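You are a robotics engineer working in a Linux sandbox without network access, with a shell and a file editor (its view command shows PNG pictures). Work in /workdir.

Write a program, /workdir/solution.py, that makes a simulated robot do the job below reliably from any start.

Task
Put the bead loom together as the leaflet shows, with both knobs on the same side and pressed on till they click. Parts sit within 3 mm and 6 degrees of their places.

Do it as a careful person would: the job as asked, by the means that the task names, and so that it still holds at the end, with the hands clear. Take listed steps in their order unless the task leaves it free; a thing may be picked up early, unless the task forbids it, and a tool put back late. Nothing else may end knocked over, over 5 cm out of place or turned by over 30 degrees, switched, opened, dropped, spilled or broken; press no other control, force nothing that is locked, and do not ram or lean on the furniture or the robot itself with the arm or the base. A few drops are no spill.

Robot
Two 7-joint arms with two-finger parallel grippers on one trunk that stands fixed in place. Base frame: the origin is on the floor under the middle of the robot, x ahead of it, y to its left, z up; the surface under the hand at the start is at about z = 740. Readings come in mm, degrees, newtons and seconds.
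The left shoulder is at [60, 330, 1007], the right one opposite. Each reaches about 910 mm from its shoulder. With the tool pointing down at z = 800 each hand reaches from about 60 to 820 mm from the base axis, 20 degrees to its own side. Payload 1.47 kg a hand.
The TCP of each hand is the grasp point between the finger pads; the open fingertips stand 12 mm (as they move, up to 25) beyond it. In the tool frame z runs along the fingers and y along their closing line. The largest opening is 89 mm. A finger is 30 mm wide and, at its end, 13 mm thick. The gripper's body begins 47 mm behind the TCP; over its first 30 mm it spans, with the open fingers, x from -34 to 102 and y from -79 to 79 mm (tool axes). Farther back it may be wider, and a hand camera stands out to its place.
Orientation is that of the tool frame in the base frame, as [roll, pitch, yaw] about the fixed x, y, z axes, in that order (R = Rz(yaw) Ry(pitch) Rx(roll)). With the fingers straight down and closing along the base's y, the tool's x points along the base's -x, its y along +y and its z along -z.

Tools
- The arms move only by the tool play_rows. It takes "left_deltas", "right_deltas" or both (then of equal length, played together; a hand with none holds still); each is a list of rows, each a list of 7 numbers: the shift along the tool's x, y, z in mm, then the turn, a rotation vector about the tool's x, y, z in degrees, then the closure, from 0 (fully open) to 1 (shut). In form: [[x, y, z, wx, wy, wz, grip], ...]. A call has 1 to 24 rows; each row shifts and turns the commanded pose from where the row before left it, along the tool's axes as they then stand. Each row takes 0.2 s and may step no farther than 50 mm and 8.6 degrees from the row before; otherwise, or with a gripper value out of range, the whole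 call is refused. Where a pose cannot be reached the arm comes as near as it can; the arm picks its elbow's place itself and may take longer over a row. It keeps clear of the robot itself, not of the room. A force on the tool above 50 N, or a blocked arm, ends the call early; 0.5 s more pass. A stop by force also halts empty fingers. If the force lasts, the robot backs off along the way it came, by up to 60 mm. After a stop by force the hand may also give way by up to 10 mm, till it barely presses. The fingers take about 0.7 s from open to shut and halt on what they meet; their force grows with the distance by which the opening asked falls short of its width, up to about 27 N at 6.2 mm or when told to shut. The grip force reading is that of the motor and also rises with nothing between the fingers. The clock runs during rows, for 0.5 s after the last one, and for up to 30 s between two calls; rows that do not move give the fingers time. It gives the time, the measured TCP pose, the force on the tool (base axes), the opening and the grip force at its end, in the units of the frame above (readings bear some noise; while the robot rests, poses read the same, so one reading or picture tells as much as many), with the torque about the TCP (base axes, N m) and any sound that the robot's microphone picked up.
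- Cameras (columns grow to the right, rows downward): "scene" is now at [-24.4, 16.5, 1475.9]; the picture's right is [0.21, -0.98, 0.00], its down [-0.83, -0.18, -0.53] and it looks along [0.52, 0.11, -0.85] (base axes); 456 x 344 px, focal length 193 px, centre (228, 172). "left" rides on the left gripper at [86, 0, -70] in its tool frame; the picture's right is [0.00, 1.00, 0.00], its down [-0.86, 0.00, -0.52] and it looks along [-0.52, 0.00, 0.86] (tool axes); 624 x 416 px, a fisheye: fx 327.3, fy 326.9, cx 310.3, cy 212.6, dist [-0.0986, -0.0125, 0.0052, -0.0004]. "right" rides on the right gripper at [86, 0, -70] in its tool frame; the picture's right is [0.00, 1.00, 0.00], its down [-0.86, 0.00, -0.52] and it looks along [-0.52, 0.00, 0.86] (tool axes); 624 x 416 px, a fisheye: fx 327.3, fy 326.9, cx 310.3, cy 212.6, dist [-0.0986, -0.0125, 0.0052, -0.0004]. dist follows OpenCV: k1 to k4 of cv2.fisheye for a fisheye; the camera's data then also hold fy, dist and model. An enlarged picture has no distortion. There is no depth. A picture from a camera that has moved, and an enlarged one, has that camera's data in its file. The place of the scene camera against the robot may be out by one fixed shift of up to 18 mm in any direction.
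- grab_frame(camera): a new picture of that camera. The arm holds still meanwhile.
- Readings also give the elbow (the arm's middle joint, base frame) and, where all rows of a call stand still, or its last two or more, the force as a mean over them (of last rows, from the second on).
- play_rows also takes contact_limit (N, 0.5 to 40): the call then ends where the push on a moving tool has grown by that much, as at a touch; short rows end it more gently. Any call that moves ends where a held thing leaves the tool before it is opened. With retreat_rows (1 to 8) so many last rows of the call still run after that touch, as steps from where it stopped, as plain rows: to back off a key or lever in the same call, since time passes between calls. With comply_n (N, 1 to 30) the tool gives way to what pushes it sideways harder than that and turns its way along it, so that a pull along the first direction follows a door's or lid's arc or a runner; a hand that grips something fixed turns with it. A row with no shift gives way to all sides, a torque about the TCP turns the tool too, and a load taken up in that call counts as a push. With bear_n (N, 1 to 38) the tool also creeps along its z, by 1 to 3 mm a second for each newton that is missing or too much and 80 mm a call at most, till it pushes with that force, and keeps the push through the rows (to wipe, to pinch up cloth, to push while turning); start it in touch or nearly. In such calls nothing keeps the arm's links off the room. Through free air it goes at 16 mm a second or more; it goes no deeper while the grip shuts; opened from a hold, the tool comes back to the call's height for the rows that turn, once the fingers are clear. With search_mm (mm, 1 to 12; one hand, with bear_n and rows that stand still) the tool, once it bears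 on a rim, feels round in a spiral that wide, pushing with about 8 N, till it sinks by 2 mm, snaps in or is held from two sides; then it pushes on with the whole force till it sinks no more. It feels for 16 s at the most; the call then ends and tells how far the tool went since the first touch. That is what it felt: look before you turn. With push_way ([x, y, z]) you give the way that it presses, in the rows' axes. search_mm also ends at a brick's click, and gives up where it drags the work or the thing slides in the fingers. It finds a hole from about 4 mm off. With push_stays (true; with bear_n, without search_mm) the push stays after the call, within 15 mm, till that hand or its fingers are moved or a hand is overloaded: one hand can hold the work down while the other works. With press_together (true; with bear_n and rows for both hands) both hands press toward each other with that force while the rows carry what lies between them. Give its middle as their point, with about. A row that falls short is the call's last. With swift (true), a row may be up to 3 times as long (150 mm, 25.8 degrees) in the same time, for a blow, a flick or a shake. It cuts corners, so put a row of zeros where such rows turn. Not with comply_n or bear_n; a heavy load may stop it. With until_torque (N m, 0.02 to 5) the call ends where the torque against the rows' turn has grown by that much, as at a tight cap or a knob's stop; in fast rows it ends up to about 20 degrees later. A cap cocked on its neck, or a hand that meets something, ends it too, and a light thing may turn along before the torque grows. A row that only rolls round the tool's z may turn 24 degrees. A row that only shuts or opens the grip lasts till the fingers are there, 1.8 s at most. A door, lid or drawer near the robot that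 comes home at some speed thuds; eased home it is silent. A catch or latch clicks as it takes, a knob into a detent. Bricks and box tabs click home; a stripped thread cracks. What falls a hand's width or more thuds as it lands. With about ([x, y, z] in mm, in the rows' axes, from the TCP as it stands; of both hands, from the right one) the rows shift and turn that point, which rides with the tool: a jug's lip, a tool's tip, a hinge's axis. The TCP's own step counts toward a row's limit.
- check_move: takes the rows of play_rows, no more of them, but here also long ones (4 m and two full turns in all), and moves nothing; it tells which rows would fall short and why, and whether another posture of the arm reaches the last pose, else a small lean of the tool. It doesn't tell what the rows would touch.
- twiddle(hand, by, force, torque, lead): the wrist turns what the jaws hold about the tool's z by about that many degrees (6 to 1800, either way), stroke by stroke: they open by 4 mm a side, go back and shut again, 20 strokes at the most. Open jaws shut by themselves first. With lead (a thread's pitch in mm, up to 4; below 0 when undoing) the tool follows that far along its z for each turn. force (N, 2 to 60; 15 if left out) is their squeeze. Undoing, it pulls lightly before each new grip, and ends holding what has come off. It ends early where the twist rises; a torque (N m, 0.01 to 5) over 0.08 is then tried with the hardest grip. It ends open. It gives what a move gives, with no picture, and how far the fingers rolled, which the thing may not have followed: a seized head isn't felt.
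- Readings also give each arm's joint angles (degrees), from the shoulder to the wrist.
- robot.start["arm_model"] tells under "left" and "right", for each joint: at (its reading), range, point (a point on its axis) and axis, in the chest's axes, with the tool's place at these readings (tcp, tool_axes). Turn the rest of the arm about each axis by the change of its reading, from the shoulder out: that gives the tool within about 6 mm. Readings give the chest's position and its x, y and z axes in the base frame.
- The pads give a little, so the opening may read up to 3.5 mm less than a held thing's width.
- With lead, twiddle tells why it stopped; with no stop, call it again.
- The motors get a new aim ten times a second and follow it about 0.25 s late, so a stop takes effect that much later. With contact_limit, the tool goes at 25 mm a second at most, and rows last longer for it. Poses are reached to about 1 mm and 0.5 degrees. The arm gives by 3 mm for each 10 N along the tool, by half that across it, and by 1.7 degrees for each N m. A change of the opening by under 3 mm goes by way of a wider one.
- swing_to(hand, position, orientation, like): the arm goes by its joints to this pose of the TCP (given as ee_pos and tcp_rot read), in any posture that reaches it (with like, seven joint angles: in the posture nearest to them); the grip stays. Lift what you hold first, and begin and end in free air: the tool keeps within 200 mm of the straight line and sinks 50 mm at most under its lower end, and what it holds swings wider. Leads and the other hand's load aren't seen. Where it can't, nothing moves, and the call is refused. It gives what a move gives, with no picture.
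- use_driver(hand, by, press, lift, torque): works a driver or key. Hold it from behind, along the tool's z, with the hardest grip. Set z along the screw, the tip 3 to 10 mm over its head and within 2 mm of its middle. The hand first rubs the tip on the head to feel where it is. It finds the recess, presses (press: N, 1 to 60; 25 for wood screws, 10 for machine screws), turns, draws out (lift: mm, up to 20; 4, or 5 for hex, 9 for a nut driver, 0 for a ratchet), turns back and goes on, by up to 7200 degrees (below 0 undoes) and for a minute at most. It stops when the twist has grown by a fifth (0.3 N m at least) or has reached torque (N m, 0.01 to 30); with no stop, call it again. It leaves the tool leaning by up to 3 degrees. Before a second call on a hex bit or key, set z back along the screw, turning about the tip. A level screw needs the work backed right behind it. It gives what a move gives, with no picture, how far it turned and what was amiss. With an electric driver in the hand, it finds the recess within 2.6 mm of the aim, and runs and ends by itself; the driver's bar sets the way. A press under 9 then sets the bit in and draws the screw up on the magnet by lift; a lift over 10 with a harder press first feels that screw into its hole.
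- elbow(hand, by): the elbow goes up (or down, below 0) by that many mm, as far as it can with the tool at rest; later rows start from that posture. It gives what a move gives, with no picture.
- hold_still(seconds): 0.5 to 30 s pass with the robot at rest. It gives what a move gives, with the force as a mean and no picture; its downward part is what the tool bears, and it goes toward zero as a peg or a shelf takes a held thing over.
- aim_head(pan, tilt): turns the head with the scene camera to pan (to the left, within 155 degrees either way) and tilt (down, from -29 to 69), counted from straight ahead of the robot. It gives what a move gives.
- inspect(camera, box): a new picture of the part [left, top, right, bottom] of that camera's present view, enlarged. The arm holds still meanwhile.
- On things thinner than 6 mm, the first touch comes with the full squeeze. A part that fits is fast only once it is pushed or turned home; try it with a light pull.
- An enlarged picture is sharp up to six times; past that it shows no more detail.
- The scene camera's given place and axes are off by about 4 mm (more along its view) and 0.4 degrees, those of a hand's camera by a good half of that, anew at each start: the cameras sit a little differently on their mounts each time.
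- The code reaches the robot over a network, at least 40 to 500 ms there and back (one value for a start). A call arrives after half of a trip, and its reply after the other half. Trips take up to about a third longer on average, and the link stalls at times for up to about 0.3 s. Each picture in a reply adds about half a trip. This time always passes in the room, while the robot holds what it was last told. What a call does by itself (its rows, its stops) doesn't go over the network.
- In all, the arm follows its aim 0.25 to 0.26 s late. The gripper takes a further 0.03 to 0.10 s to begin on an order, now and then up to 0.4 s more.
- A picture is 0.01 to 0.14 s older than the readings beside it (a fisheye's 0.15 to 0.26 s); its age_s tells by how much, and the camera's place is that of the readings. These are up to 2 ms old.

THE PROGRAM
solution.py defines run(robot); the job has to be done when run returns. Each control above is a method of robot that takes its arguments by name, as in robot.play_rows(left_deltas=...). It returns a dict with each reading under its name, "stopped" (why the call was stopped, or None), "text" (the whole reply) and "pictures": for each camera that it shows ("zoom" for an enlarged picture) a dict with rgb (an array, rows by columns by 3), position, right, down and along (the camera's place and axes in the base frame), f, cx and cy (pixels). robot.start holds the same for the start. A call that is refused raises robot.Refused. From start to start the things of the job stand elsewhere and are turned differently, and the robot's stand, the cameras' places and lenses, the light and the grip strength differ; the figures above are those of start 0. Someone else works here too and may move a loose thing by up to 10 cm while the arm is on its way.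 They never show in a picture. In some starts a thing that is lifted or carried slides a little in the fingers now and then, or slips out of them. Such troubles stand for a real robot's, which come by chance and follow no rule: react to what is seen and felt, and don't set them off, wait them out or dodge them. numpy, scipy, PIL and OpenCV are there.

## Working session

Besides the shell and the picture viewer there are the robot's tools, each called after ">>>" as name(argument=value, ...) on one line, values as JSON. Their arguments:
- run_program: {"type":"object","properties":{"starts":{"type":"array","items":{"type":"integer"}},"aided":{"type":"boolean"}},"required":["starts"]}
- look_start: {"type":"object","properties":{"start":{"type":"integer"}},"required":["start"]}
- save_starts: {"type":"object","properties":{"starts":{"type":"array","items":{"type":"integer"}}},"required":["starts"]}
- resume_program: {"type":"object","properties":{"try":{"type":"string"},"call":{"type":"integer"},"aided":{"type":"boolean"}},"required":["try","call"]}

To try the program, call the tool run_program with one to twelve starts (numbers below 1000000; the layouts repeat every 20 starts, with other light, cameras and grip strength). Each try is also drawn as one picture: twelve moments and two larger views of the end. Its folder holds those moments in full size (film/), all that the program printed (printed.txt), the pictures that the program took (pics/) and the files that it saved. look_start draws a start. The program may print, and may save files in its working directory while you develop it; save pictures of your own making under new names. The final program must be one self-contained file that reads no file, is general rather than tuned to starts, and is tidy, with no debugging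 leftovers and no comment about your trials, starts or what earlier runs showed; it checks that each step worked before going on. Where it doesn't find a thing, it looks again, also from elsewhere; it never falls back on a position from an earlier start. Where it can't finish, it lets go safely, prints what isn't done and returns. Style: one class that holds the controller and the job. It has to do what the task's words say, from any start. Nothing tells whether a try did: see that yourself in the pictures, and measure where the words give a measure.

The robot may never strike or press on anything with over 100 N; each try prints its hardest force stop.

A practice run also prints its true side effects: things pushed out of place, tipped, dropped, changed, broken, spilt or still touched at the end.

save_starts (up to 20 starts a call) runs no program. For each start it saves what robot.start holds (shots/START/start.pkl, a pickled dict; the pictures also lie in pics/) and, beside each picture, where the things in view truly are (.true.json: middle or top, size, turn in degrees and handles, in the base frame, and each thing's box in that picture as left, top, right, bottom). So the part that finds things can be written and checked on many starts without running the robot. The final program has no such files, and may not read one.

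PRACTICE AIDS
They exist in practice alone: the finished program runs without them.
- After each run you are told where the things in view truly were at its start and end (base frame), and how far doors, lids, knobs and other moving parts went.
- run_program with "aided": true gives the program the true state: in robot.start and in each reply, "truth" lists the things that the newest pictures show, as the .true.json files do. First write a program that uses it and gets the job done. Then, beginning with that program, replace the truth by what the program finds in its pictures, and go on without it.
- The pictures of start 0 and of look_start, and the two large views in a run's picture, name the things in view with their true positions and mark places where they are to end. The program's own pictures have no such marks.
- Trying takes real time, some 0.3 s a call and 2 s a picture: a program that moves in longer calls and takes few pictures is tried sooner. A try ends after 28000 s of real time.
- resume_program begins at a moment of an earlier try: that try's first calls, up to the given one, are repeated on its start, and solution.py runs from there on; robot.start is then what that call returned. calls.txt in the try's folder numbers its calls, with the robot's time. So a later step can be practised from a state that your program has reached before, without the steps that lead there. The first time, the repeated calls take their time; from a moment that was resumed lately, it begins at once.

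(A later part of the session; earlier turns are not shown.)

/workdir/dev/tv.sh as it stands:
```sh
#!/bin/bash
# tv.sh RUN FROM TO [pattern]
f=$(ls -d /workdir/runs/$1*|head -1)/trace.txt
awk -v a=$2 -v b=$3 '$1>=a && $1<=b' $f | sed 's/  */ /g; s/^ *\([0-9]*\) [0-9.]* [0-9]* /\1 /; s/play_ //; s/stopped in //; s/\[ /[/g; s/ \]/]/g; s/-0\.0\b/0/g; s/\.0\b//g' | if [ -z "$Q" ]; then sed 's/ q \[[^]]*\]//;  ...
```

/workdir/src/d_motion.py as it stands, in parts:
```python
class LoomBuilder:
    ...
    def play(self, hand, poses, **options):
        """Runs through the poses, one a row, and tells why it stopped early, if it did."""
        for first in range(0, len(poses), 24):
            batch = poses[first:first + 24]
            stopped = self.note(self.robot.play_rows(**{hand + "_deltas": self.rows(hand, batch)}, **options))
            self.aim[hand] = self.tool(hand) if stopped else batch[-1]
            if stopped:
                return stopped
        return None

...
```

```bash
            thing.in_tool = inv(self.tool(hand)) @ pose
        thing.pose = pose

    def measure(self, thing, views, play=RESTING, twins=False):
        """Fits a thing near its pose, takes the fit over if the pictures bear it out, and tells whether they do."""
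        form, others = thing.form, self.others_than(thing)
        best = best_fit(views, form, thing.pose, play, others, twins)
        for x, y in ((6, 0), (-6, 0), (0, 6), (0, -6)):
            if best.share < form.sure + 0.2:
                again = best_fit(views, form, shift(x, y) @ thing.pose, play, others, twins, (4, 2, 1, 0.6))
                best = again if again.share > best.share + 0.06 else best
        if best.share > form.sure:
            self.relocate(thing, best.pose)
        return best.share > form.sure

    def find(self, kind, views, spots, askew=False):
        """The likeliest pose in the views of a thing of a kind that is not yet known, or None."""
        form = FORMS[kind]
        known = [(other.form, other.pose) for other in self.things if not (kind == "board" and other.slot)]
        images = [evidence(view, form, known) for view in views]
        noise = np.array((3 + form.radius / 8,) * 2 + (0, 0, 0, 14))
        stances = [(stance, height, RESTING) for stance, height in form.stances for _ in range(3)]
        stances += [(stance, height, FREE) for stance, _ in form.stances for height in (4, 14, 30, 50)] * askew
        found = []
        for stance, height, play in stances:
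            if any(one.stance is stance and one.height == height and one.share > 0.6 for one in found):
                continue
            lying = shift(z=self.table + height - lowest(form, stance)) @ stance
            poses = guesses(views, images, form, lying, spots, self.random)
            if not len(poses):
                continue
            pose, score = search(views, images, form, poses, np.eye(3), noise, self.random)
            for reach in (2.5, 0.7) * (play is FREE):
                wild = np.array([4, 4, 6, 12, 12, 8])
                poses = scattered(form, np.tile(pose, (800, 1, 1)), np.eye(3), reach * wild, self.random)
                pose, score = search(views, images, form, np.vstack([poses, [pose]]), np.eye(3), wild, self.random)
            one = best_fit(views, form, pose, play, known, True, (5, 3, 1.5, 1))
            rests = lowest(form, one.pose) > self.table - 3 and gap([(form, one.pose)], known) < 4
            if score > 0.3 and (play is RESTING or rests):
                one.stance, one.height = stance, height
                one.merit = score + one.share - 0.08 * (play is FREE) - 0.08 * (stance is not UPRIGHT)
                found.append(one)
        return max(found, key=lambda one: one.merit, default=None)

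    def survey(self):
        """Looks the table over, from further stations if need be, till the things of the job are known."""
        views = []
        for stations in STATIONS:
            views += self.overview(stations)
            self.spots = table_top(views, self.table)
            for kind in self.missing():
                found = kind != "stand" and self.find(kind, views, self.spots)
                if found and found.share >= min(FORMS[kind].sure, 0.3):
                    self.add(kind, found.pose)
            if set(self.missing()) <= {"cup", "stand"}:
                break
        return views

    def add_stands(self):
        """The sides stand in a rest and the rollers lie in a cradle, each midway between its two parts."""
        for kind in ("side", "roller"):
            poses = [part.pose for part in self.all_of(kind)]
            if len(poses) == 2 and norm(poses[0][:3, 3] - poses[1][:3, 3]) < 75:
                x, y, _ = (poses[0][:3, 3] + poses[1][:3, 3]) / 2
                self.add("stand", shift(x, y, self.table) @ turn(z=bearing(poses[0][:, 0])))

    def review(self, views):
        """Forgets the things in whose place the views show the bare table."""
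        for thing in list(self.things):
            if thing.kind != "leaflet" and not thing.slot and not self.holder(thing):
                core = moved(thing.pose, thing.form.core)
                labels = np.array([lookup(view.labels, project(view, core)) for view in views])
                if (labels == 0).sum() > max(0.6 * has_colour(labels, thing.form).sum(), len(core) / 2):
                    self.forget(thing)

    def seek(self):
        """Looks for what is missing: first round the spot of the last trouble, then over the whole table."""
        views = []
        for stations in [None] * (self.trouble_spot is not None) + STATIONS:
            views += self.overview(stations) if stations else self.look_round(self.trouble_spot, 330)
            table_top(views, self.table)
            self.review(views)
            for kind in self.missing():
                if rough := self.find(kind, views, self.spots, kind in PARTS):
                    self.examine(kind, rough.pose)
            if not set(self.missing()) & {"board", *PARTS}:
                break
        self.trouble_spot = None

    def examine(self, kind, pose):
        """Takes a close look at what seems to be a missing thing, and adds the thing if it is one."""
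        thing = self.add(kind, pose)
        if kind not in PARTS and kind != "board":
            return
        middle = moved(pose, thing.form.middle)
        try:
            views = self.look_round(middle, 170 + thing.form.radius / 2, thing)
        finally:
            self.things.pop()
        found = views and self.find(kind, views, self.spots[norm(self.spots - middle[:2]) < thing.form.radius + 30],
                                    kind in PARTS)
        if found and kind == "board":
            ends = [found.pose, found.pose @ turn(z=180)]
            self.relocate(self.board, max(ends, key=lambda end: end[:, 0] @ self.board.pose[:, 0]))
            if self.measure(self.board, views):
                self.things.append(self.board)
        elif found and found.share > thing.form.sure - 0.1:
            self.add(kind, found.pose)

''')
cut('src/f_plan.py','    def only',None,'''    def only(self, hand):
        return np.array([0 if side == hand else np.inf for side in SIGN])

    def slot_pose(self, slot):
        return (self.slot_pose(slot.host) if slot.host else self.board.pose) @ slot.local

    def slot_stage(self, part, slot, grips):
        """The stage at which a part is set into a slot. For a knob the other hand has to steady the loom nearby."""
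        stage = self.stage(part.form, grips, self.slot_pose(slot), self.obstacles(part), 1.5)
        if slot.host:
            roller = self.slot_pose(slot.host)
            tower = shift(*(self.board.pose - roller)[:2, 3] * 0.37) @ roller @ shift(-38, 0, 8)
            holds = np.array([tower @ turn(x=lean) @ turn(z=yaw) @ DOWN for lean in (-30, 0, 30) for yaw in (90, -90)])
            for costs, hand in zip(stage.costs, SIGN):
                usable = costs < 10
                pairs = self.effort(OTHER[hand], holds) + jostle(hand, stage.tools[usable][:, None], holds)
                costs[usable] += pairs.min(1)
                costs[~usable] = np.inf
        return stage

    def source(self, part):
        """The grips open to a part, the stages that they must pass first, and the hands' handicaps."""
        if hand := self.holder(part):
            grips = SimpleNamespace(tools=inv(part.in_tool)[None], widths=np.array([part.width]), costs=np.zeros(1))
            return grips, [], self.only(hand)
        return part.form.grips, [self.stage(part.form, part.form.grips, part.pose, self.obstacles(part))], np.zeros(2)

    def direct_plan(self, part, slot):
        grips, stages, handicaps = self.source(part)
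        return next(self.plans(part.form, grips, stages + [self.slot_stage(part, slot, grips)], handicaps), None)

    def open_spots(self, part, count):
        """Some spots on the bare table, well within its rim and within reach, with room for a part and the fingers."""
        rim = cv2.convexHull(np.float32(self.spots))
        spots = self.random.permutation(self.spots[norm((self.spots - (400, 0)) / (190, 480)) < 1])[:300]
        spots = np.array([(x, y, self.table + 3) for x, y in spots if cv2.pointPolygonTest(rim, (x, y), True) > 70])
        room = np.min([norm(spots[:, None, :2] - moved(pose, form.points[::3])[:, :2]).min(1)
                       for form, pose in self.obstacles(part)], axis=0)
        costs = norm(spots - part.pose[:3, 3]) / 10 - np.minimum(room, part.form.radius + 70)
        return spots[np.argsort(costs)[:3 * count:3]] - (0, 0, 3)

    def table_plan(self, part, slot):
        """A plan to set a part down where and how it can be taken up anew for its slot."""
        form, (grips, stages, handicaps) = part.form, self.source(part)
        home, obstacles = self.slot_stage(part, slot, form.grips), self.obstacles(part)
        before = grips.costs + handicaps[:, None] + sum(stage.costs.min(2) for stage in stages)
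        options = []
        for spot, (stance, _) in product(self.open_spots(part, 20), form.stances):
            pose = shift(*spot) @ turn(z=self.random.uniform(0, 360)) @ shift(z=-lowest(form, stance)) @ stance
            down, up = (self.stage(form, some, pose, obstacles) for some in (grips, form.grips))
            cost = (before + down.costs.min(2)).min() + (form.grips.costs + up.costs.min(2) + home.costs.min(2)).min()
            options.append((cost, pose, down, up))
        plans = []
        for _, pose, down, up in sorted(options, key=lambda option: option[0])[:5]:
            first = next(self.plans(form, grips, stages + [down], handicaps), None)
            if first and (second := next(self.plans(form, form.grips, [up, home]), None)):
                first.cost, first.rest = first.cost + second.cost, pose
                plans.append(first)
        return min(plans, key=lambda plan: plan.cost, default=None)

    def meeting(self, part, giver, grip, other_grip, width):
        """A pose of a part in the air at which both hands can hold it, and its cost."""
        spots = self.open_spots(part, 30)
        poses = np.tile(UPRIGHT, (8000, 1, 1))
        poses[:, :3, :3] = Rotation.random(len(poses), self.random).as_matrix()
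        poses[:, :3, 3] = self.random.choice(spots, len(poses)) + (0, 0, 90)
        costs = (self.effort(giver, poses @ grip) + self.effort(OTHER[giver], poses @ other_grip)
                 + jostle(giver, poses @ grip, poses @ other_grip))
        pose = poses[costs.argmin()]
        while self.clearance([(part.form, pose)] + gripper(pose @ grip, WIDEST) + gripper(pose @ other_grip, width + SLACK)
                             + gripper(pose @ other_grip @ shift(z=-60), WIDEST), self.obstacles(part)) < 25:
            pose = shift(z=15) @ pose
        return pose, costs.min()

    def hand_plan(self, part, slot):
        """A plan to pass a part to the other hand, which can then take it to its slot."""
        form, (grips, stages, handicaps) = part.form, self.source(part)
        home, tools = self.slot_stage(part, slot, form.grips), form.symmetries[None] @ form.grips.tools[:, None]
        plans = []
        for giver in SIGN:
            for first in islice(self.plans(form, grips, stages, handicaps + self.only(giver)), 0, 24, 6):
                costs = np.interp(tools[..., :3, 2] @ first.grip[:3, 2], (-1, -0.4, 0.3, 0.9), (3, 0, 0, 6))
                busy = [item for back in (0, 40) for item in gripper(first.grip @ shift(z=-back), first.width + SLACK)]
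                air = SimpleNamespace(tools=tools, costs=np.array([costs, costs]), obstacles=busy, margin=4.0,
                                      checked=np.zeros(costs.shape, bool))
                if second := next(self.plans(form, form.grips, [air, home], self.only(OTHER[giver])), None):
                    first.meeting, cost = self.meeting(part, giver, first.grip, second.tools[0], second.width)
                    first.cost, first.second = first.cost + second.cost + cost, second
                    plans.append(first)
        return min(plans, key=lambda plan: plan.cost, default=None)

    def best_plan(self, part, slot):
        """The direct plan if it is an easy one, else the easiest of all, counting a second grip as an effort."""
        plans = [self.direct_plan(part, slot)]
        if not plans[0] or plans[0].cost > 9:
            plans.append(self.table_plan(part, slot))
            if part.form.radius > 45:
                plans.append(self.hand_plan(part, slot))
        return min(filter(None, plans), key=lambda plan: plan.cost + 5 * (plan is not plans[0]), default=None)

    def pairing(self, slots):
        """The loose parts in the order that suits some slots of one kind best, and the cost of that."""
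        parts = [part for part in self.all_of(slots[0].kind) if not part.slot]
        plans = [[self.direct_plan(part, slot) for slot in slots] for part in parts]
        costs = [[plan.cost if plan else 16 for plan in row] for row in plans]
        orders = [(sum(costs[index][place] * (1.2 - 0.2 * place) for place, index in enumerate(order)), order)
                  for order in permutations(range(len(parts)), min(len(parts), len(slots)))]
        cost, order = min(orders)
        return [parts[index] for index in order], cost

''')
sub('src/f_plan.py','''                yield SimpleNamespace(cost=totals[arm, grip], hand=list(SIGN)[arm], width=grips.widths[grip],
                                      grip=grips.tools[grip], tools=[stage.tools[grip, index] for stage, index in chosen])''','''                yield SimpleNamespace(cost=totals[arm, grip], hand=list(SIGN)[arm], width=grips.widths[grip],
                                      grip=grips.tools[grip], rest=None, meeting=None,
                                      tools=[stage.tools[grip, index] for stage, index in chosen])''')
EOF
cat > src/g_job.py <<'EOF'
    # Handling

    def withdraw(self, hand):
        """Lets go and draws the fingers out backwards."""
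        self.held[hand] = None
        if self.asked[hand] == 0:
            self.set_opening(hand, min(self.width(hand) + SLACK, WIDEST))
        self.glide(hand, self.standoff(hand, self.aim[hand]), 9.0)

    def approach(self, hand, part, tool):
        standoff = self.standoff(hand, tool)
        if not self.travel(hand, standoff, [tool]):
            self.shunned.append((hand, tool))
            raise RuntimeError(f"there is no way to the {part.kind}")

    def sight(self, hand, part, leeway):
        """Measures a part that a hand is about to grip, and tells how far it is from where it was thought to be."""
        before, giver = part.pose, self.holder(part)
        views = [self.shoot(side, part) for side in (hand, giver) if side]
        if not self.measure(part, views, FREE if giver else RESTING, part.kind == "roller") and not giver:
            self.forget(part)
            raise RuntimeError(f"the {part.kind} is not where it was")
        change = step_of(inv(before) @ part.pose)
        if norm(change[:3]) > leeway or norm(change[3:]) > 12:
            raise RuntimeError(f"the {part.kind} lies otherwise than it seemed")

    def grasp(self, hand, part, tool, width):
        """Closes a hand on a part, looking before and after it lowers the fingers round it. Gives the true grip."""
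        grip = inv(part.pose) @ tool
        self.set_opening(hand, width + SLACK)
        self.approach(hand, part, tool)
        self.sight(hand, part, 9)
        self.glide(hand, part.pose @ grip @ shift(z=-38))
        if self.glide(hand, part.pose @ grip, 3.0, contact_limit=5):
            self.shunned.append((hand, tool))
            raise RuntimeError(f"the fingers met something at the {part.kind}")
        self.sight(hand, part, 4)
        self.swing(hand, part.pose @ grip)
        self.set_opening(hand, 0)
        if abs(self.width(hand) - width + 0.7) > 3:
            self.shunned.append((hand, tool))
            raise RuntimeError(f"the fingers did not close squarely on the {part.kind}")
        x, _, z, _, pitch, _ = step_of(inv(part.pose @ grip) @ self.tool(hand))
        return grip @ motion((x, 0, z, 0, pitch, 0))

    def take(self, hand, part, tool, width):
        grip, giver = self.grasp(hand, part, tool, width), self.holder(part)
        if giver:
            self.withdraw(giver)
        part.in_tool = part.gripped = inv(grip)
        part.width, self.held[hand] = width, part

    def lift(self, hand):
        part, rise = self.held[hand], 12.0
        while rise < 60 and self.clearance([(part.form, shift(z=rise) @ part.pose)], self.obstacles()) < 10:
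            rise += 6
        self.glide(hand, shift(z=rise) @ self.aim[hand], 6.0)
        self.check_hold(hand)

    def holds(self, hand):
        return self.width(hand) > self.held[hand].width - 4

    def check_hold(self, hand, *others):
        """Measures how the held part lies in the fingers, where it may have slid. Gives the view."""
        part, tool = self.held[hand], self.tool(hand)
        if not self.holds(hand):
            raise RuntimeError(f"the {part.kind} slipped out")
        view = self.shoot(hand, part, *others)
        form, frame, known = part.form, tool @ shift(z=12) @ turn(y=-45), self.others_than(part)
        best = fit([view], form, tool @ part.gripped, frame, (0.4, 0.2, 0.08, 0.1, 0.1, 0.1), known, (2, 1, 0.6))
        slid = fit([view], form, part.pose, frame, (3, 0.3, 1, 0.3, 4, 0.3), known)
        if max(best.share, slid.share) < 0.7:
            noise, axes = np.array([5, 0.3, 8, 0.5, 20, 0.5]), tool[:3, :3]
            poses = scattered(form, np.tile(part.pose, (600, 1, 1)), axes, 1.5 * noise, self.random)
            pose, _ = search([view], [evidence(view, form, [])], form, poses, axes, noise, self.random)
            slid = max(slid, fit([view], form, pose, frame, (6, 1, 6, 1, 10, 1), known), key=lambda one: one.share)
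        if slid.share > max(best.share + 0.15, 0.35):
            best, part.gripped = slid, inv(tool) @ slid.pose
        if best.share > 0.35:
            self.relocate(part, best.pose)
        return view

    def carry(self, hand, goal, then=()):
        self.park(OTHER[hand])
        if not self.travel(hand, goal, then):
            self.shunned.append((hand, goal))
            raise RuntimeError(f"there is no way to carry the {self.held[hand].kind}")

    def lay_down(self, hand, plan):
        """Sets the held part on the table."""
        part, tool = self.held[hand], plan.tools[-1]
        pose = tool @ part.in_tool
        self.carry(hand, shift(z=20) @ tool, [tool])
        self.check_hold(hand)
        self.glide(hand, shift(z=-2) @ pose @ inv(part.in_tool), 2.0, contact_limit=3)
        self.withdraw(hand)
        part.pose = pose

    def hand_over(self, hand, plan):
        part = self.held[hand]
        self.carry(hand, plan.meeting @ plan.grip)
        self.check_hold(hand)
        self.take(OTHER[hand], part, part.pose @ plan.second.tools[0], plan.second.width)
        self.check_hold(OTHER[hand])

    def seating(self, hand, slot):
        """Which of its symmetries the held part is best set into a slot with."""
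        part = self.held[hand]
        if not (plan := self.direct_plan(part, slot)):
            raise RuntimeError(f"the {part.kind} cannot be set in as it is held")
        return inv(self.slot_pose(slot)) @ plan.tools[0] @ part.in_tool

    def tool_over(self, hand, slot, symmetry, height, aside=(0, 0)):
        """The tool's pose with the held part some mm out of its slot."""
        return self.slot_pose(slot) @ shift(*aside, height) @ symmetry @ inv(self.held[hand].in_tool)

    def height_over(self, hand, slot):
        return (inv(self.slot_pose(slot)) @ self.held[hand].pose)[2, 3]

    def back_out(self, hand, slot):
        rise = slot.depth + 10 - self.height_over(hand, slot)
        self.glide(hand, shift(*rise * self.slot_pose(slot)[:3, 2]) @ self.aim[hand], 4.0)

    def locate_board(self, views):
        if not self.measure(self.board, views):
            self.forget(self.board)
            raise RuntimeError("the board is not where it was")

    def place(self, hand, slot):
        """Carries the held part to its slot and sets it in, trying again a little aside where it does not go."""
        part, symmetry = self.held[hand], self.seating(hand, slot)
        hover, home = (self.tool_over(hand, slot, symmetry, height) for height in (slot.depth + 14, 0))
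        self.carry(hand, hover, [home])
        if slot.host:
            self.check_hold(hand)
            self.steady(OTHER[hand], slot, self.load(hand, hover) + gripper(home, part.width + SLACK))
        for aside in ((0, 0), (0, 0), (1.2, 0), (-1.2, 0), (0, 1.2), (0, -1.2)):
            if slot.host:
                self.check_hold(hand)
            else:
                self.locate_board([self.check_hold(hand, self.board)])
            home = self.tool_over(hand, slot, symmetry, 0)
            if norm(step_of(inv(self.aim[hand]) @ home)[3:]) > 6:
                raise RuntimeError(f"the {part.kind} turned in the fingers")
            self.glide(hand, self.tool_over(hand, slot, symmetry, slot.depth + 6, aside), 5.0)
            self.swing(hand, self.tool_over(hand, slot, symmetry, slot.depth + 2, aside))
            if (self.press if slot.host else self.insert)(hand, slot):
                return self.let_go(hand, slot)
            if self.holds(hand):
                self.back_out(hand, slot)
        self.shunned.append((hand, home))
        raise RuntimeError(f"the {part.kind} does not go in")

    def towards_home(self, hand, slot, height):
        """The hand's aim moved along a slot's axis till the held part is at a height."""
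        return shift(*(height - self.height_over(hand, slot)) * self.slot_pose(slot)[:3, 2]) @ self.aim[hand]

    def insert(self, hand, slot):
        """Lowers the held part gently into its slot, wiggling it where it catches, and tells whether it got home."""
        for _ in range(4):
            before = self.height_over(hand, slot)
            self.glide(hand, self.towards_home(hand, slot, -2), 1.5, contact_limit=3)
            if self.height_over(hand, slot) < 1.5 or not self.holds(hand):
                break
            self.wiggle(hand, slot, 3)
            if self.height_over(hand, slot) > before - 3:
                break
        return self.holds(hand) and self.height_over(hand, slot) < 1.5

    def wiggle(self, hand, slot, force):
        """Moves the held part round in a small spiral while it bears lightly on its slot."""
        axes, start = self.slot_pose(slot)[:3, :3], self.aim[hand]
        angles = np.arange(1, 24) * 1.1
        spiral = np.linspace(0.7, 2.2, 23)[:, None] * np.c_[np.cos(angles), np.sin(angles), 0 * angles]
        self.play(hand, [shift(*axes @ point) @ start for point in spiral] + [start], bear_n=force,
                  push_way=(-axes[:, 2] @ start[:3, :3]).tolist())
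        self.aim[hand] = self.tool(hand)

    def press(self, hand, slot):
        """Pushes the held knob on to its pin till it clicks, and tells whether it did."""
        way, self.clicked = self.slot_pose(slot)[:3, 2], False
        self.glide(hand, self.towards_home(hand, slot, 1), 1.5, contact_limit=5)
        for _ in range(20):
            push = np.array(self.reading[hand + "_wrist_force"]) @ way
            if self.clicked or push > 12 or self.height_over(hand, slot) < -8 or not self.holds(hand):
                break
            self.play(hand, [shift(*-1.2 * way) @ self.aim[hand]])
        if not self.clicked and self.holds(hand):
            self.wiggle(hand, slot, 10)
        return self.clicked

    def steady(self, hand, slot, busy):
        """Grips the side that a roller will be pushed against, near that roller, so that the loom stays put."""
        pin = self.slot_pose(slot.host) @ shift(-38)
        side = min(self.all_of("side"), key=lambda side: norm(side.pose[:3, 3] - pin[:3, 3]))
        stage = self.stage(side.form, side.form.grips, side.pose, self.obstacles(side) + busy)
        stage.costs += norm(stage.tools[..., :3, 3] - pin[:3, 3]) / 40
        stage.costs += jostle(hand, stage.tools, self.tool(OTHER[hand]))
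        if not (plan := next(self.plans(side.form, side.form.grips, [stage], self.only(hand)), None)):
            self.shunned.append((OTHER[hand], self.tool(OTHER[hand])))
            raise RuntimeError("the loom cannot be steadied")
        self.grasp(hand, side, plan.tools[0], plan.width)
        self.locate_board([self.shoot(hand, self.board)])

    def is_home(self, part, slot):
        return distance(part.form, self.slot_pose(slot), moved(part.pose, part.form.points)).max() < 2.8

    def let_go(self, hand, slot):
        """Leaves the held part in its slot and looks whether it stays there."""
        part = self.held[hand]
        symmetries = part.form.symmetries
        symmetry = symmetries[(symmetries * (inv(self.slot_pose(slot)) @ part.pose))[:, :3, :3].sum((1, 2)).argmax()]
        self.withdraw(hand)
        if slot.host:
            self.withdraw(OTHER[hand])
        part.slot, slot.part, part.pose = slot, part, self.slot_pose(slot) @ symmetry
        view = self.shoot(hand, part, self.board)
        if not (self.measure(self.board, [view]) and self.measure(part, [view], (2, 2, 0.5, 1, 1, 2))
                and self.is_home(part, slot)):
            self.check_loom()

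    def check_loom(self):
        """Looks at the loom from several sides and forgets the parts that are not in their places."""
        views = self.look_round(moved(self.board.pose, np.array([0, 0, 30])), 280, self.board)
        self.locate_board(views)
        for slot in self.slots:
            if slot.part and not (self.measure(slot.part, views, (3,) * 6) and self.is_home(slot.part, slot)):
                print(f"a {slot.kind} is not in its place")
                self.forget(slot.part)

    # The job

    def add_slots(self, kind, depth, poses, hosts=(None, None)):
        slots = [SimpleNamespace(kind=kind, depth=depth, local=pose, host=host, part=None, tries=0)
                 for pose, host in zip(poses, hosts)]
        self.slots += slots
        return slots

    def lay_out(self):
        """Lists the parts' places on the board in the leaflet's order, and the knobs' on their rollers."""
        self.add_slots("pot", 10, [shift(z=4)])
        self.add_slots("side", 9.5, [shift(0, 38 * way, 14) for way in (1, -1)])
        rollers = self.add_slots("roller", 22, [shift(119.5 * way, 0, 50.8) @ turn(z=90) for way in (1, -1)])
        self.add_slots("knob", 13, [shift(46) @ turn(y=90)] * 2, rollers)
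        self.add_slots("comb", 20, [shift(90.3 * way, 0, 58) @ turn(z=90) for way in (1, -1)])

    def choose_knob_side(self):
        """Turns the rollers' places so that the long pins point to the side where the knobs go on more easily."""
        costs = []
        for _ in range(2):
            costs.append(sum(self.pairing([slot for slot in self.slots if slot.kind == kind])[1] * weight
                             for kind, weight in (("knob", 1), ("roller", 0.5))))
            self.reverse_rollers()
        if costs[1] < costs[0]:
            self.reverse_rollers()

    def reverse_rollers(self):
        for slot in self.slots:
            if slot.kind == "roller":
                slot.local = slot.local @ turn(z=180)

    def advance(self, slot):
        """Takes the next step towards filling a slot."""
        if set(self.missing()) & {"board", slot.kind}:
            self.seek()
        part = next(filter(None, self.held.values()), None) or self.choose_part(slot)
        if slot.part:
            return
        if not (plan := self.best_plan(part, slot)):
            self.shunned = self.shunned[1:]
            raise RuntimeError(f"there is no way to bring the {part.kind} to its place")
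        if not self.holder(part):
            self.park(OTHER[plan.hand])
            self.take(plan.hand, part, plan.tools[0], plan.width)
            self.lift(plan.hand)
        elif plan.rest is not None:
            self.lay_down(plan.hand, plan)
        elif plan.meeting is not None:
            self.hand_over(plan.hand, plan)
        else:
            self.place(plan.hand, slot)

    def choose_part(self, slot):
        """The loose part that suits a slot best. One that already sits in it fills it, but a knob only by its click."""
        for part in self.all_of(slot.kind):
            if not part.slot and not slot.host and self.is_home(part, slot):
                part.slot, slot.part = slot, part
                return part
        if slot.kind == "roller" and not any(roller.slot for roller in self.all_of("roller")):
            self.choose_knob_side()
        parts, _ = self.pairing([other for other in self.slots if other.kind == slot.kind and not other.part])
        if not parts:
            raise RuntimeError(f"no {slot.kind} is to be seen")
        return parts[0]

    def recover(self):
        """After a setback: notes what has slipped out, and draws the empty hands clear."""
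        for hand, part in self.held.items():
            if part and not self.holds(hand):
                self.forget(part)
                self.held[hand] = None
            if not self.held[hand] and self.clearance(self.load(hand, self.tool(hand)), self.surroundings(hand)) < 25:
                self.withdraw(hand)

    def assemble(self):
        """Fills the slots in their order, and looks the finished loom over."""
        while slot := next((slot for slot in self.slots if not slot.part), None):
            slot.tries += 1
            if slot.tries > 24:
                return
            try:
                self.advance(slot)
                if all(slot.part for slot in self.slots):
                    self.check_loom()
            except RuntimeError as trouble:
                print(trouble)
                self.recover()

    def build(self):
        for hand in SIGN:
            self.glide(hand, shift(z=max(self.table + 330 - self.aim[hand][2, 3], 1)) @ self.aim[hand], 30.0)
        views = self.survey()
        self.board = self.all_of("board")[0]
        self.add_stands()
        self.calibrate()
        self.remount(views)
        for thing in self.things:
            if thing.kind in PARTS:
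                self.measure(thing, views, twins=True)
        self.lay_out()
        self.assemble()
        for hand in SIGN:
            self.park(hand)


def run(robot):
    LoomBuilder(robot).build()
EOF
python - <<'EOF'
def sub(f,a,b,n=1):
    s=open(f).read(); assert a in s,(f,a); open(f,'w').write(s.replace(a,b,n))
G='/workdir/dev/dbg.py'
sub(G,'_fill=LoomBuilder.fill','_fill=LoomBuilder.advance'); sub(G,'LoomBuilder.fill=_f','LoomBuilder.advance=_f')
sub(G,"'travel park look_at measure find survey calibrate withdraw grasp pick check_hold place insert steady fill recover choose_knob_side pairing hand_over lay_down examine verify press wiggle seek regrasp inspect_loom settle'","'travel park look_at measure find survey calibrate withdraw grasp check_hold place insert steady advance recover choose_knob_side pairing hand_over lay_down examine press wiggle seek check_loom forget'")
sub(G,"'shoot direct_plan'","'shoot direct_plan table_plan hand_plan is_home'")
sub(G,"extra=fp(self.things[-1])+terr(self.things[-1])","extra=a[0]+terr(SimpleNamespace(kind=a[0],form=FORMS[a[0]],pose=r.pose))")
sub(G,"{a:b for a,b in k.items() if a[-6:]!='deltas' and a not in('hand','position','orientation','like')} or ''","' '.join(a[:4]+str(b) for a,b in k.items() if a[-6:]!='deltas' and a not in('hand','position','orientation','like','push_way'))")
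EOF
./mk.sh; cat > /tmp/t.py <<'EOF'
exec(open('/workdir/final.py').read())
import re
# compare posture with logged joint angles
for l in open('/workdir/runs/017_start7/trace.txt').readlines()[::23]:
    m=re.search(r'play_ (\w+) \d+ .*?\[([^\]]*)\] \[([^\]]*)\] F.* q (\[.*?\])',l)
    if m:
        T=shift(*map(float,m[2].split())); T[:3,:3]=Rotation.from_euler('xyz',list(map(float,m[3].split())),degrees=True).as_matrix()
        a=posture(m[1],T); print(m[1],m[4],np.round([a.heading,a.twist,a.bend,a.roll,a.span]),round(float(strain(m[1],T)),1))
for h in SIGN:
    a=posture(h,shift(400, 460 * SIGN[h], 1020) @ turn(z=180) @ DOWN); print(np.round([a.heading,a.twist,a.bend,a.roll,a.span]))
EOF
python /tmp/t.py
```

```text
1500 final.py
left [28, -3, 4, 103, 0, 80, -148] [ -32.    0.   80. -148.  498.] 0.9
right [6, -40, 20, 139, -19, 76, 87] [ 35.  31.  83. 100. 354.] 0.5
[ 21.   0.  72. -21. 388.]
[-21.   0.  72. -21. 388.]
```

>>> run_program(starts=[4,7,0,16], aided=true)

```text
start 4: the program ran to its end; ended at 6237 s after 2442 calls; force stops 0; side effects: none; picture: runs/020_start4/film.png
truly, at the start (base frame, mm): loom board middle [301.0, -201.0, 747.0], turned -82.0 degrees; loom side middle [443.0, -51.0, 778.0], turned -87.0 degrees; warp roller middle [528.0, -314.0, 761.0], turned -118.0 degrees; warp comb middle [299.0, 261.0, 755.0], turned 74.0 degrees; loom side middle [503.0, -48.0, 778.0], turned -87.0 degrees; warp roller middle [500.0, -367.0, 761.0], turned -118.0 degrees; warp comb middle [251.0, 135.0, 755.0], turned -18.0 degrees; sealed bead pot middle [327.0, 34.0, 757.0], turned 92.0 degrees; roller knob middle [365.0, -502.0, 749.0], turned 76.0 degrees; roller knob middle [249.0, -474.0, 749.0], turned 79.0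 degrees; side rest middle [473.0, -50.0, 752.0], turned -87.0 degrees; loom leaflet middle [737.0, -43.0, 873.0], turned -81.0 degrees; roller cradle middle [519.0, -342.0, 751.0], turned -118.0 degrees
truly, at the end (base frame, mm): loom board middle [300.0, -204.0, 747.0], turned -81.0 degrees; loom side middle [263.0, -211.0, 781.0], turned -81.0 degrees; warp roller middle [528.0, -315.0, 761.0], turned -118.0 degrees; warp comb middle [299.0, 261.0, 755.0], turned 74.0 degrees; loom side middle [338.0, -199.0, 781.0], turned -81.0 degrees; warp roller middle [324.0, -322.0, 791.0], turned 99.0 degrees; warp comb middle [251.0, 135.0, 755.0], turned -18.0 degrees; sealed bead pot middle [300.0, -205.0, 761.0], turned 78.0 degrees; roller knob middle [365.0, -502.0, 749.0], turned 76.0 degrees; roller knob middle [249.0, -474.0, 749.0], turned 79.0 degrees; roller cradle middle [519.0, -343.0, 751.0], turned -118.0 degrees
the roller is not where it was
no roller is to be seen
no roller is to be seen
no roller is to be seen
no roller is to be seen
no roller is to be seen
no roller is to be seen
no roller is to be seen
no roller is to be seen
no roller is to be seen
no roller is to be seen
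no roller is to be seen
no roller is to be seen
no roller is to be seen
no roller is to be seen
no roller is to be seen
no roller is to be seen
no roller is to be seen
no roller is to be seen
no roller is to be seen
no roller is to be seen
no roller is to be seen
no roller is to be seen
no roller is to be seen
no roller is to be seen
clock 6237.0 cpu 2389 calls 2442

start 7: the simulator could not run this start; take another

start 0: the simulator could not run this start; take another

start 16: the simulator could not run this start; take another
```

```bash
cd /workdir; ls runs | tail -4; du -sh runs/020*; df -h /workdir | tail -1; free -g | head -2; n=$(grep -m1 "! advance" runs/020_start4/trace.txt | awk '{print $1}'); echo $n; W=150 dev/tv.sh 020 $((n-5)) $((n+70)) "> grasp\|< find\|examine\|forget\|> seek\|< measure\|!" | head -20; W=150 dev/tv.sh 020 $n $n "fit" | head -10
```

```text
020_start0
020_start16
020_start4
020_start7
174M	runs/020_start0
215M	runs/020_start16
772M	runs/020_start4
109M	runs/020_start7
/dev/vda        252G  3.3G   78G   4% /
               total        used        free      shared  buff/cache   available
Mem:               3           0           2           0           0           3
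140
135 < measure True board<375.7 9.9 740|0 0 -112.9>err[-0.3 -1.1 0.] yaw -113/-112.9 tilt 0
141 < measure True board<376.5 10.4 740|0 0 -113.1>err[0.5 1.4 0.] yaw -113/-113.1 tilt 0
141 < measure True side<341 24.5 754|-0.2 0.5 -113.1>err[-0. 0.2 0.3] yaw -113/-113.1 tilt 0
144 > grasp right roller<484.8 -199.5 761|180 0 178> <479.8 -199.3 779.8|-180 0 -2> 22
148 < measure True roller<484.6 -200.5 761.1|180 -0.1 177.4>err[-0.4 -0.2 0.1] yaw -93/177.4 tilt 90
151 < measure True roller<484.2 -200.8 761.1|180 -0.2 177.4>err[-0.8 -0.5 0.2] yaw -93/177.4 tilt 90
158 < measure True board<375 10.5 740|0 0 -112.6>err[-1. 1.5 0.] yaw -113/-112.6 tilt 0
164 < measure True board<375.2 10.4 740.1|0 0.1 -112.7>err[-0.8 0.4 0.1] yaw -113/-112.7 tilt 0
164 < measure True roller<327.4 -98.9 790.6|-165.1 1 157.4>err[-2.1 0.4 -0.5] yaw -113/157.4 tilt 90
164 > grasp right roller<481.7 -260 761|-180 0 177.7> <476.7 -259.8 779.8|180 0 -2.3> 22
168 < measure True roller<481.4 -261 761.1|180 -0.1 177.4>err[-0.6 0.3 0.1] yaw -92/177.4 tilt 90
171 < measure True roller<481.5 -261.3 761.1|-180 -0.2 177.4>err[-0.5 0. 0.1] yaw -92/177.4 tilt 90
179 < measure True board<374.2 9.9 740.1|-0.1 0 -113.3>err[-1.8 -0.1 0.1] yaw -113/-113.3 tilt 0
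185 < measure True board<374.2 10.1 740.1|-0.1 0.1 -113.4>err[-1.8 0.1 0.1] yaw -113/-113.4 tilt 0
185 < measure True roller<420.5 119.4 790.8|179.9 0.6 156.9>err[-1. -0.3 -0.3] yaw -113/156.9 tilt 90
185 > grasp right knob<513.4 -43.9 740|0 0 17.8> <516.6 -48.8 769.6|-180 45 -57.2> 32
189 < measure True knob<513.7 -44.9 739.9|-0.1 0 17.5>err[-0.3 -0.9 -0.1] yaw 174/17.5 tilt 0
192 < measure True knob<513.6 -44.4 739.9|0 0 17.6>err[-0.4 -0.4 -0.1] yaw 174/17.6 tilt 0
200 > grasp left side<409.1 -5.1 754|-0.1 0.1 -113.3> <379 -75 793.1|179.9 0.1 -113.3> 12
205 < measure True side<410.8 -5.3 754|-0.1 0.1 -113>err[-0.2 -0.4 0.2] yaw -113/-113 tilt 0
```

```bash
cd /workdir; for s in 0 16 7 4; do echo == $s; ls runs/020_start$s | grep -v "pkl" | tr '\n' ' '; tail -1 runs/020_start$s/trace.txt | cut -c1-120;  W=130 dev/tv.sh 020_start$s 0 3000 "! advance\|HEARD\|< insert\|< press" | uniq -f1 | head -24 | sed 's/advance //;s/play_rows//' | tr '\n' ';'; echo; done
```

```text
== 0
pics printed.txt solution.py trace.txt 447  990.1  3772 > park right
97 < insert True ;217 HEARD  ['heard: snap'];217 < press True ;259 HEARD  ['heard: snap'];259 < press True ;267 ! the right hand did not arrive (None);291 < insert False ;314 < insert True ;336 ! there is no way to carry the comb;395 < insert True ;447 ! there is no way to bring the pot to its place;
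== 16
pics printed.txt solution.py trace.txt 598 1410.9  3733 > park right
127 < insert True ;251 HEARD  ['heard: snap'];251 < press True ;262 ! there is no way to the knob;275 ! the knob is not where it was;351 ! there is no way to the knob;379 ! the side lies otherwise than it seemed;446 HEARD  ['heard: snap'];446 < press True ;476 < insert False ;517 ! the comb does not go in;526 < insert True ;553 < insert False ;560 < insert True ;598 ! there is no way to bring the pot to its place;
== 7
pics printed.txt solution.py trace.txt 267  708.7  3229 > park right
80 < insert True ;144 ! the roller lies otherwise than it seemed;159 ! the roller turned in the fingers;174 ! the roller lies otherwise than it seemed;196 < insert True ;216 ! the right hand did not arrive (None);229 < insert True ;267 ! there is no way to bring the pot to its place;
== 4
calls.txt film film.png pics printed.txt solution.py trace.txt 2442 6237.0  2389 > park right
85 < insert True ;140 ! the roller is not where it was;304 < insert True ;396 ! no roller is to be seen;
```

```bash
cd /workdir; cat runs/020_start0/printed.txt | tail -5; grep -n "" runs/020_start0/trace.txt | awk '$2>=398' | grep "check_loom\|forget\|< find\|is_home\|_plan\|< measure\|> seek\|> examine" | sed 's/  */ /g;s/^[0-9]*://' | cut -c1-150 | head -48
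```

```text
there is no way to bring the pot to its place
there is no way to bring the pot to its place
there is no way to bring the pot to its place
there is no way to bring the pot to its place
there is no way to bring the pot to its place
164 403.9 134 < measure True board<375.2 10.4 740.1|-0.0 0.1 -112.7>err[-0.8 0.4 0.1] yaw -113.0/-112.7 tilt 0
164 403.9 134 < measure True roller<327.4 -98.9 790.6|-165.1 1.0 157.4>err[-2.1 0.4 -0.5] yaw -113.0/157.4 tilt 90
164 403.9 134 < is_home True 
164 403.9 134 < is_home False 
164 403.9 135 < direct_plan plan(right,0.9,w22,grip<5.0 0.0 -18.8|0.0 0.0 180.0>,<476.7 -259.8 779.8|180.0 -0.0 -2.3> <416.6 122.6 809.7|-179.9 0.0 -2
164 403.9 135 < direct_plan plan(right,0.9,w22,grip<5.0 0.0 -18.8|0.0 0.0 180.0>,<476.7 -259.8 779.8|180.0 -0.0 -2.3> <416.6 122.6 809.7|-179.9 0.0 -2
168 411.4 136 < measure True roller<481.4 -261.0 761.1|180.0 -0.1 177.4>err[-0.6 0.3 0.1] yaw -92.0/177.4 tilt 90
171 416.6 137 < measure True roller<481.5 -261.3 761.1|-180.0 -0.2 177.4>err[-0.5 0. 0.1] yaw -92.0/177.4 tilt 90
175 421.2 137 < direct_plan plan(right,0.1,w22,grip<4.6 0.4 -18.7|0.0 0.2 179.9>,<417.2 122.7 809.7|-179.9 -0.2 -22.6>) 
175 421.2 138 < direct_plan plan(right,0.1,w22,grip<4.6 0.4 -18.7|0.0 0.2 179.9>,<417.2 122.7 809.7|-179.9 -0.2 -22.6>) 
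179 430.0 138 < measure True board<374.2 9.9 740.1|-0.1 0.0 -113.3>err[-1.8 -0.1 0.1] yaw -113.0/-113.3 tilt 0
185 440.4 140 < measure True board<374.2 10.1 740.1|-0.1 0.1 -113.4>err[-1.8 0.1 0.1] yaw -113.0/-113.4 tilt 0
185 440.4 140 < measure True roller<420.5 119.4 790.8|179.9 0.6 156.9>err[-1. -0.3 -0.3] yaw -113.0/156.9 tilt 90
185 440.4 140 < is_home True 
185 440.4 141 < direct_plan plan(right,3.8,w32,grip<-5.9 0.0 29.5|180.0 45.0 180.0>,<608.9 -204.3 769.6|-180.0 45.0 115.4> <258.6 -66.8 795.9|140.9 -3
185 440.4 143 < direct_plan plan(right,3.3,w32,grip<-5.9 0.0 29.5|180.0 -45.0 0.0>,<608.9 -204.3 769.6|180.0 -45.0 -64.6> <351.8 148.3 796.8|159.2 43.
185 440.4 144 < direct_plan plan(right,3.8,w32,grip<-5.9 0.0 29.5|180.0 45.0 180.0>,<516.6 -48.8 769.6|-180.0 45.0 -57.2> <258.6 -66.8 795.9|140.9 -37
185 440.4 146 < direct_plan plan(right,3.3,w32,grip<-5.9 0.0 29.5|180.0 -45.0 0.0>,<515.2 -49.5 769.6|180.0 -45.0 107.8> <351.8 148.3 796.8|159.2 43.0
185 440.4 146 < direct_plan plan(right,3.8,w32,grip<-5.9 0.0 29.5|180.0 45.0 180.0>,<516.6 -48.8 769.6|-180.0 45.0 -57.2> <258.6 -66.8 795.9|140.9 -37
189 454.4 147 < measure True knob<513.7 -44.9 739.9|-0.1 -0.0 17.5>err[-0.3 -0.9 -0.1] yaw 174.0/17.5 tilt 0
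192 459.6 147 < measure True knob<513.6 -44.4 739.9|-0.0 0.0 17.6>err[-0.4 -0.4 -0.1] yaw 174.0/17.6 tilt 0
196 463.5 148 < direct_plan plan(right,2.5,w32,grip<1.8 -6.1 29.2|-180.0 45.2 -75.0>,<259.0 -66.6 796.3|141.0 -37.6 2.9>) 
196 463.5 148 < direct_plan plan(right,2.5,w32,grip<1.8 -6.1 29.2|-180.0 45.2 -75.0>,<259.0 -66.6 796.3|141.0 -37.6 2.9>) 
205 483.3 150 < measure True side<410.8 -5.3 754.0|-0.1 0.1 -113.0>err[-0.2 -0.4 0.2] yaw -113.0/-113.0 tilt 0
208 488.3 151 < measure True side<410.6 -5.1 754.0|-0.0 0.0 -112.9>err[-0.4 -0.1 0.3] yaw -113.0/-112.9 tilt 0
211 491.4 152 < measure True board<375.5 9.4 740.1|-0.1 0.1 -112.9>err[-0.5 -0.6 0.1] yaw -113.0/-112.9 tilt 0
222 505.8 153 < measure True board<374.7 9.5 740.1|-0.1 0.1 -112.9>err[-1.3 -0.5 0.1] yaw -113.0/-112.9 tilt 0
222 505.8 153 < measure True knob<287.1 -81.8 790.6|-90.3 14.9 68.0>err[-1.2 -0.4 -0.4] yaw -113.0/68.0 tilt 90
222 505.8 153 < is_home True 
222 505.8 155 < direct_plan plan(right,3.3,w32,grip<-5.9 0.0 29.5|180.0 -45.0 0.0>,<608.9 -204.3 769.6|180.0 -45.0 -64.6> <350.9 147.4 796.7|159.2 43.
222 505.8 155 < direct_plan plan(right,3.3,w32,grip<-5.9 0.0 29.5|180.0 -45.0 0.0>,<608.9 -204.3 769.6|180.0 -45.0 -64.6> <350.9 147.4 796.7|159.2 43.
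230 525.2 156 < measure True knob<610.7 -209.3 740.0|-0.0 0.0 55.9>err[-0.3 0.7 0. ] yaw 148.0/55.9 tilt 0
233 530.1 157 < measure True knob<610.7 -208.8 740.0|-0.0 0.0 55.9>err[-0.3 1.2 0. ] yaw 148.0/55.9 tilt 0
237 534.4 157 < direct_plan plan(right,1.5,w32,grip<3.4 5.3 29.8|-180.0 -44.9 -120.0>,<350.5 147.2 797.1|159.1 43.1 142.5>) 
237 534.4 157 < direct_plan plan(right,1.5,w32,grip<3.4 5.3 29.8|-180.0 -44.9 -120.0>,<350.5 147.2 797.1|159.1 43.1 142.5>) 
247 559.9 161 < measure True side<410.1 -4.9 754.1|-0.0 0.1 -113.0>err[-0.9 -0.9 0.3] yaw -113.0/-113.0 tilt 0
250 565.1 161 < measure True side<410.2 -4.4 754.0|-0.0 -0.0 -113.0>err[-0.8 -0.4 0.3] yaw -113.0/-113.0 tilt 0
253 567.9 162 < measure True board<375.3 10.3 740.1|-0.1 0.1 -112.9>err[-0.7 0.3 0.1] yaw -113.0/-112.9 tilt 0
264 581.7 163 < measure True board<375.0 9.9 740.1|-0.1 0.0 -112.6>err[ 0. -0.1 0.1] yaw -113.0/-112.6 tilt 0
264 581.7 163 < measure True knob<380.5 137.5 791.5|89.8 -15.0 -112.6>err[ 0.2 -0. 0.5] yaw 67.0/-112.6 tilt 90
264 581.7 163 < is_home True 
264 581.7 163 < is_home False 
264 581.7 163 < is_home False 
264 581.7 163 < direct_plan plan(left,0.6,w12,grip<-0.0 0.0 36.2|180.0 0.0 180.0>,<551.5 387.2 776.2|-180.0 0.0 -44.8> <340.3 -73.5 834.2|-180.0 0.1 -
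264 581.7 164 < direct_plan plan(left,0.6,w12,grip<-0.0 0.0 36.2|180.0 0.0 180.0>,<551.5 387.2 776.2|-180.0 0.0 -44.8> <409.8 93.2 834.3|-180.0 0.1 -2
264 581.7 165 < direct_plan plan(left,0.6,w12,grip<-0.0 0.0 36.2|180.0 0.0 180.0>,<537.5 276.1 776.2|-180.0 0.0 -65.3> <340.3 -73.5 834.2|-180.0 0.1 -
264 581.7 166 < direct_plan plan(left,0.7,w12,grip<-0.0 0.0 36.2|180.0 0.0 180.0>,<537.5 276.1 776.2|-180.0 0.0 -65.3> <409.8 93.2 834.3|-180.0 0.1 -2
264 581.7 167 < direct_plan plan(left,0.6,w12,grip<-0.0 0.0 36.2|180.0 0.0 180.0>,<551.5 387.2 776.2|-180.0 0.0 -44.8> <340.3 -73.5 834.2|-180.0 0.1 -
```

```bash
cd /workdir; W=125 dev/tv.sh 020_start0 396 447 "check_loom\|forget\|< find\|is_home\|table_plan\|< measure\|> seek\|> examine" | head -24; awk '$1>=447' runs/020_start0/trace.txt | grep "> advance" | awk '{printf "%s ",$3}'
```

```text
398 < measure True board<374.3 7.7 740.1|-0.1 0 -113.1>err[-0.7 -0.3 0.1] yaw -113/-113.1 tilt 0
398 < measure True comb<409.5 90.3 798.1|-0.1 -0.2 157.1>err[-0.5 -0.7 -0.4] yaw 67/157.1 tilt 0
398 < is_home True 
398 > check_loom
411 < measure True board<374.3 7.9 740|-0.1 0 -112.7>err[-0.7 -0.1 0.] yaw -113/-112.7 tilt 0
411 < measure True pot<376 6.1 741.5|2.7 -3.7 -83>err[0.1 -0.9 -2.5] yaw -36/-83 tilt 0
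411 < is_home False 
411 > forget pot<376 6.1 741.5|2.7 -3.7 -83>
411 < measure True side<409.7 -7.1 753.2|0 0 -112.8>err[-0.3 -0.1 -0.6] yaw -113/-112.8 tilt 0
411 < is_home True 
411 < measure True side<339.3 22.7 753.3|0.1 0 -112.9>err[-0.7 -0.2 -0.4] yaw -113/-112.9 tilt 0
411 < is_home True 
411 < measure True roller<328.4 -101.7 790.2|-165.2 2.3 156.9>err[-1.2 -0.4 -1.1] yaw -113/156.9 tilt 90
411 < is_home False 
411 > forget roller<328.4 -101.7 790.2|-165.2 2.3 156.9>
411 < measure True roller<420.9 118 789.9|-179.3 1.4 156.8>err[-0.6 0.3 -1.2] yaw -113/156.8 tilt 90
411 < is_home True 
411 < measure True knob<286.1 -84 790.8|-89.4 15.5 67.2>err[-0.2 -0.5 -0.1] yaw -113/67.2 tilt 90
411 < is_home True 
411 < measure True knob<378.4 136 790.1|91 -15 -112.9>err[0. 0.5 -1.1] yaw 67/-112.9 tilt 90
411 < is_home True 
411 < measure True comb<338.9 -75.4 798.1|1 -0.1 156.9>err[-0.9 -0.1 -0.4] yaw -113/156.9 tilt 0
411 < is_home True 
411 < measure True comb<409.8 91.2 797.5|-1 0 157>err[-0.3 -0. -1.] yaw 67/157 tilt 0
455 622 799 975 1169 1372 1572 1771 1931 2090 2254 2407 2563 2723 2884 3014 3115 3227 3340 3484 3627 
```

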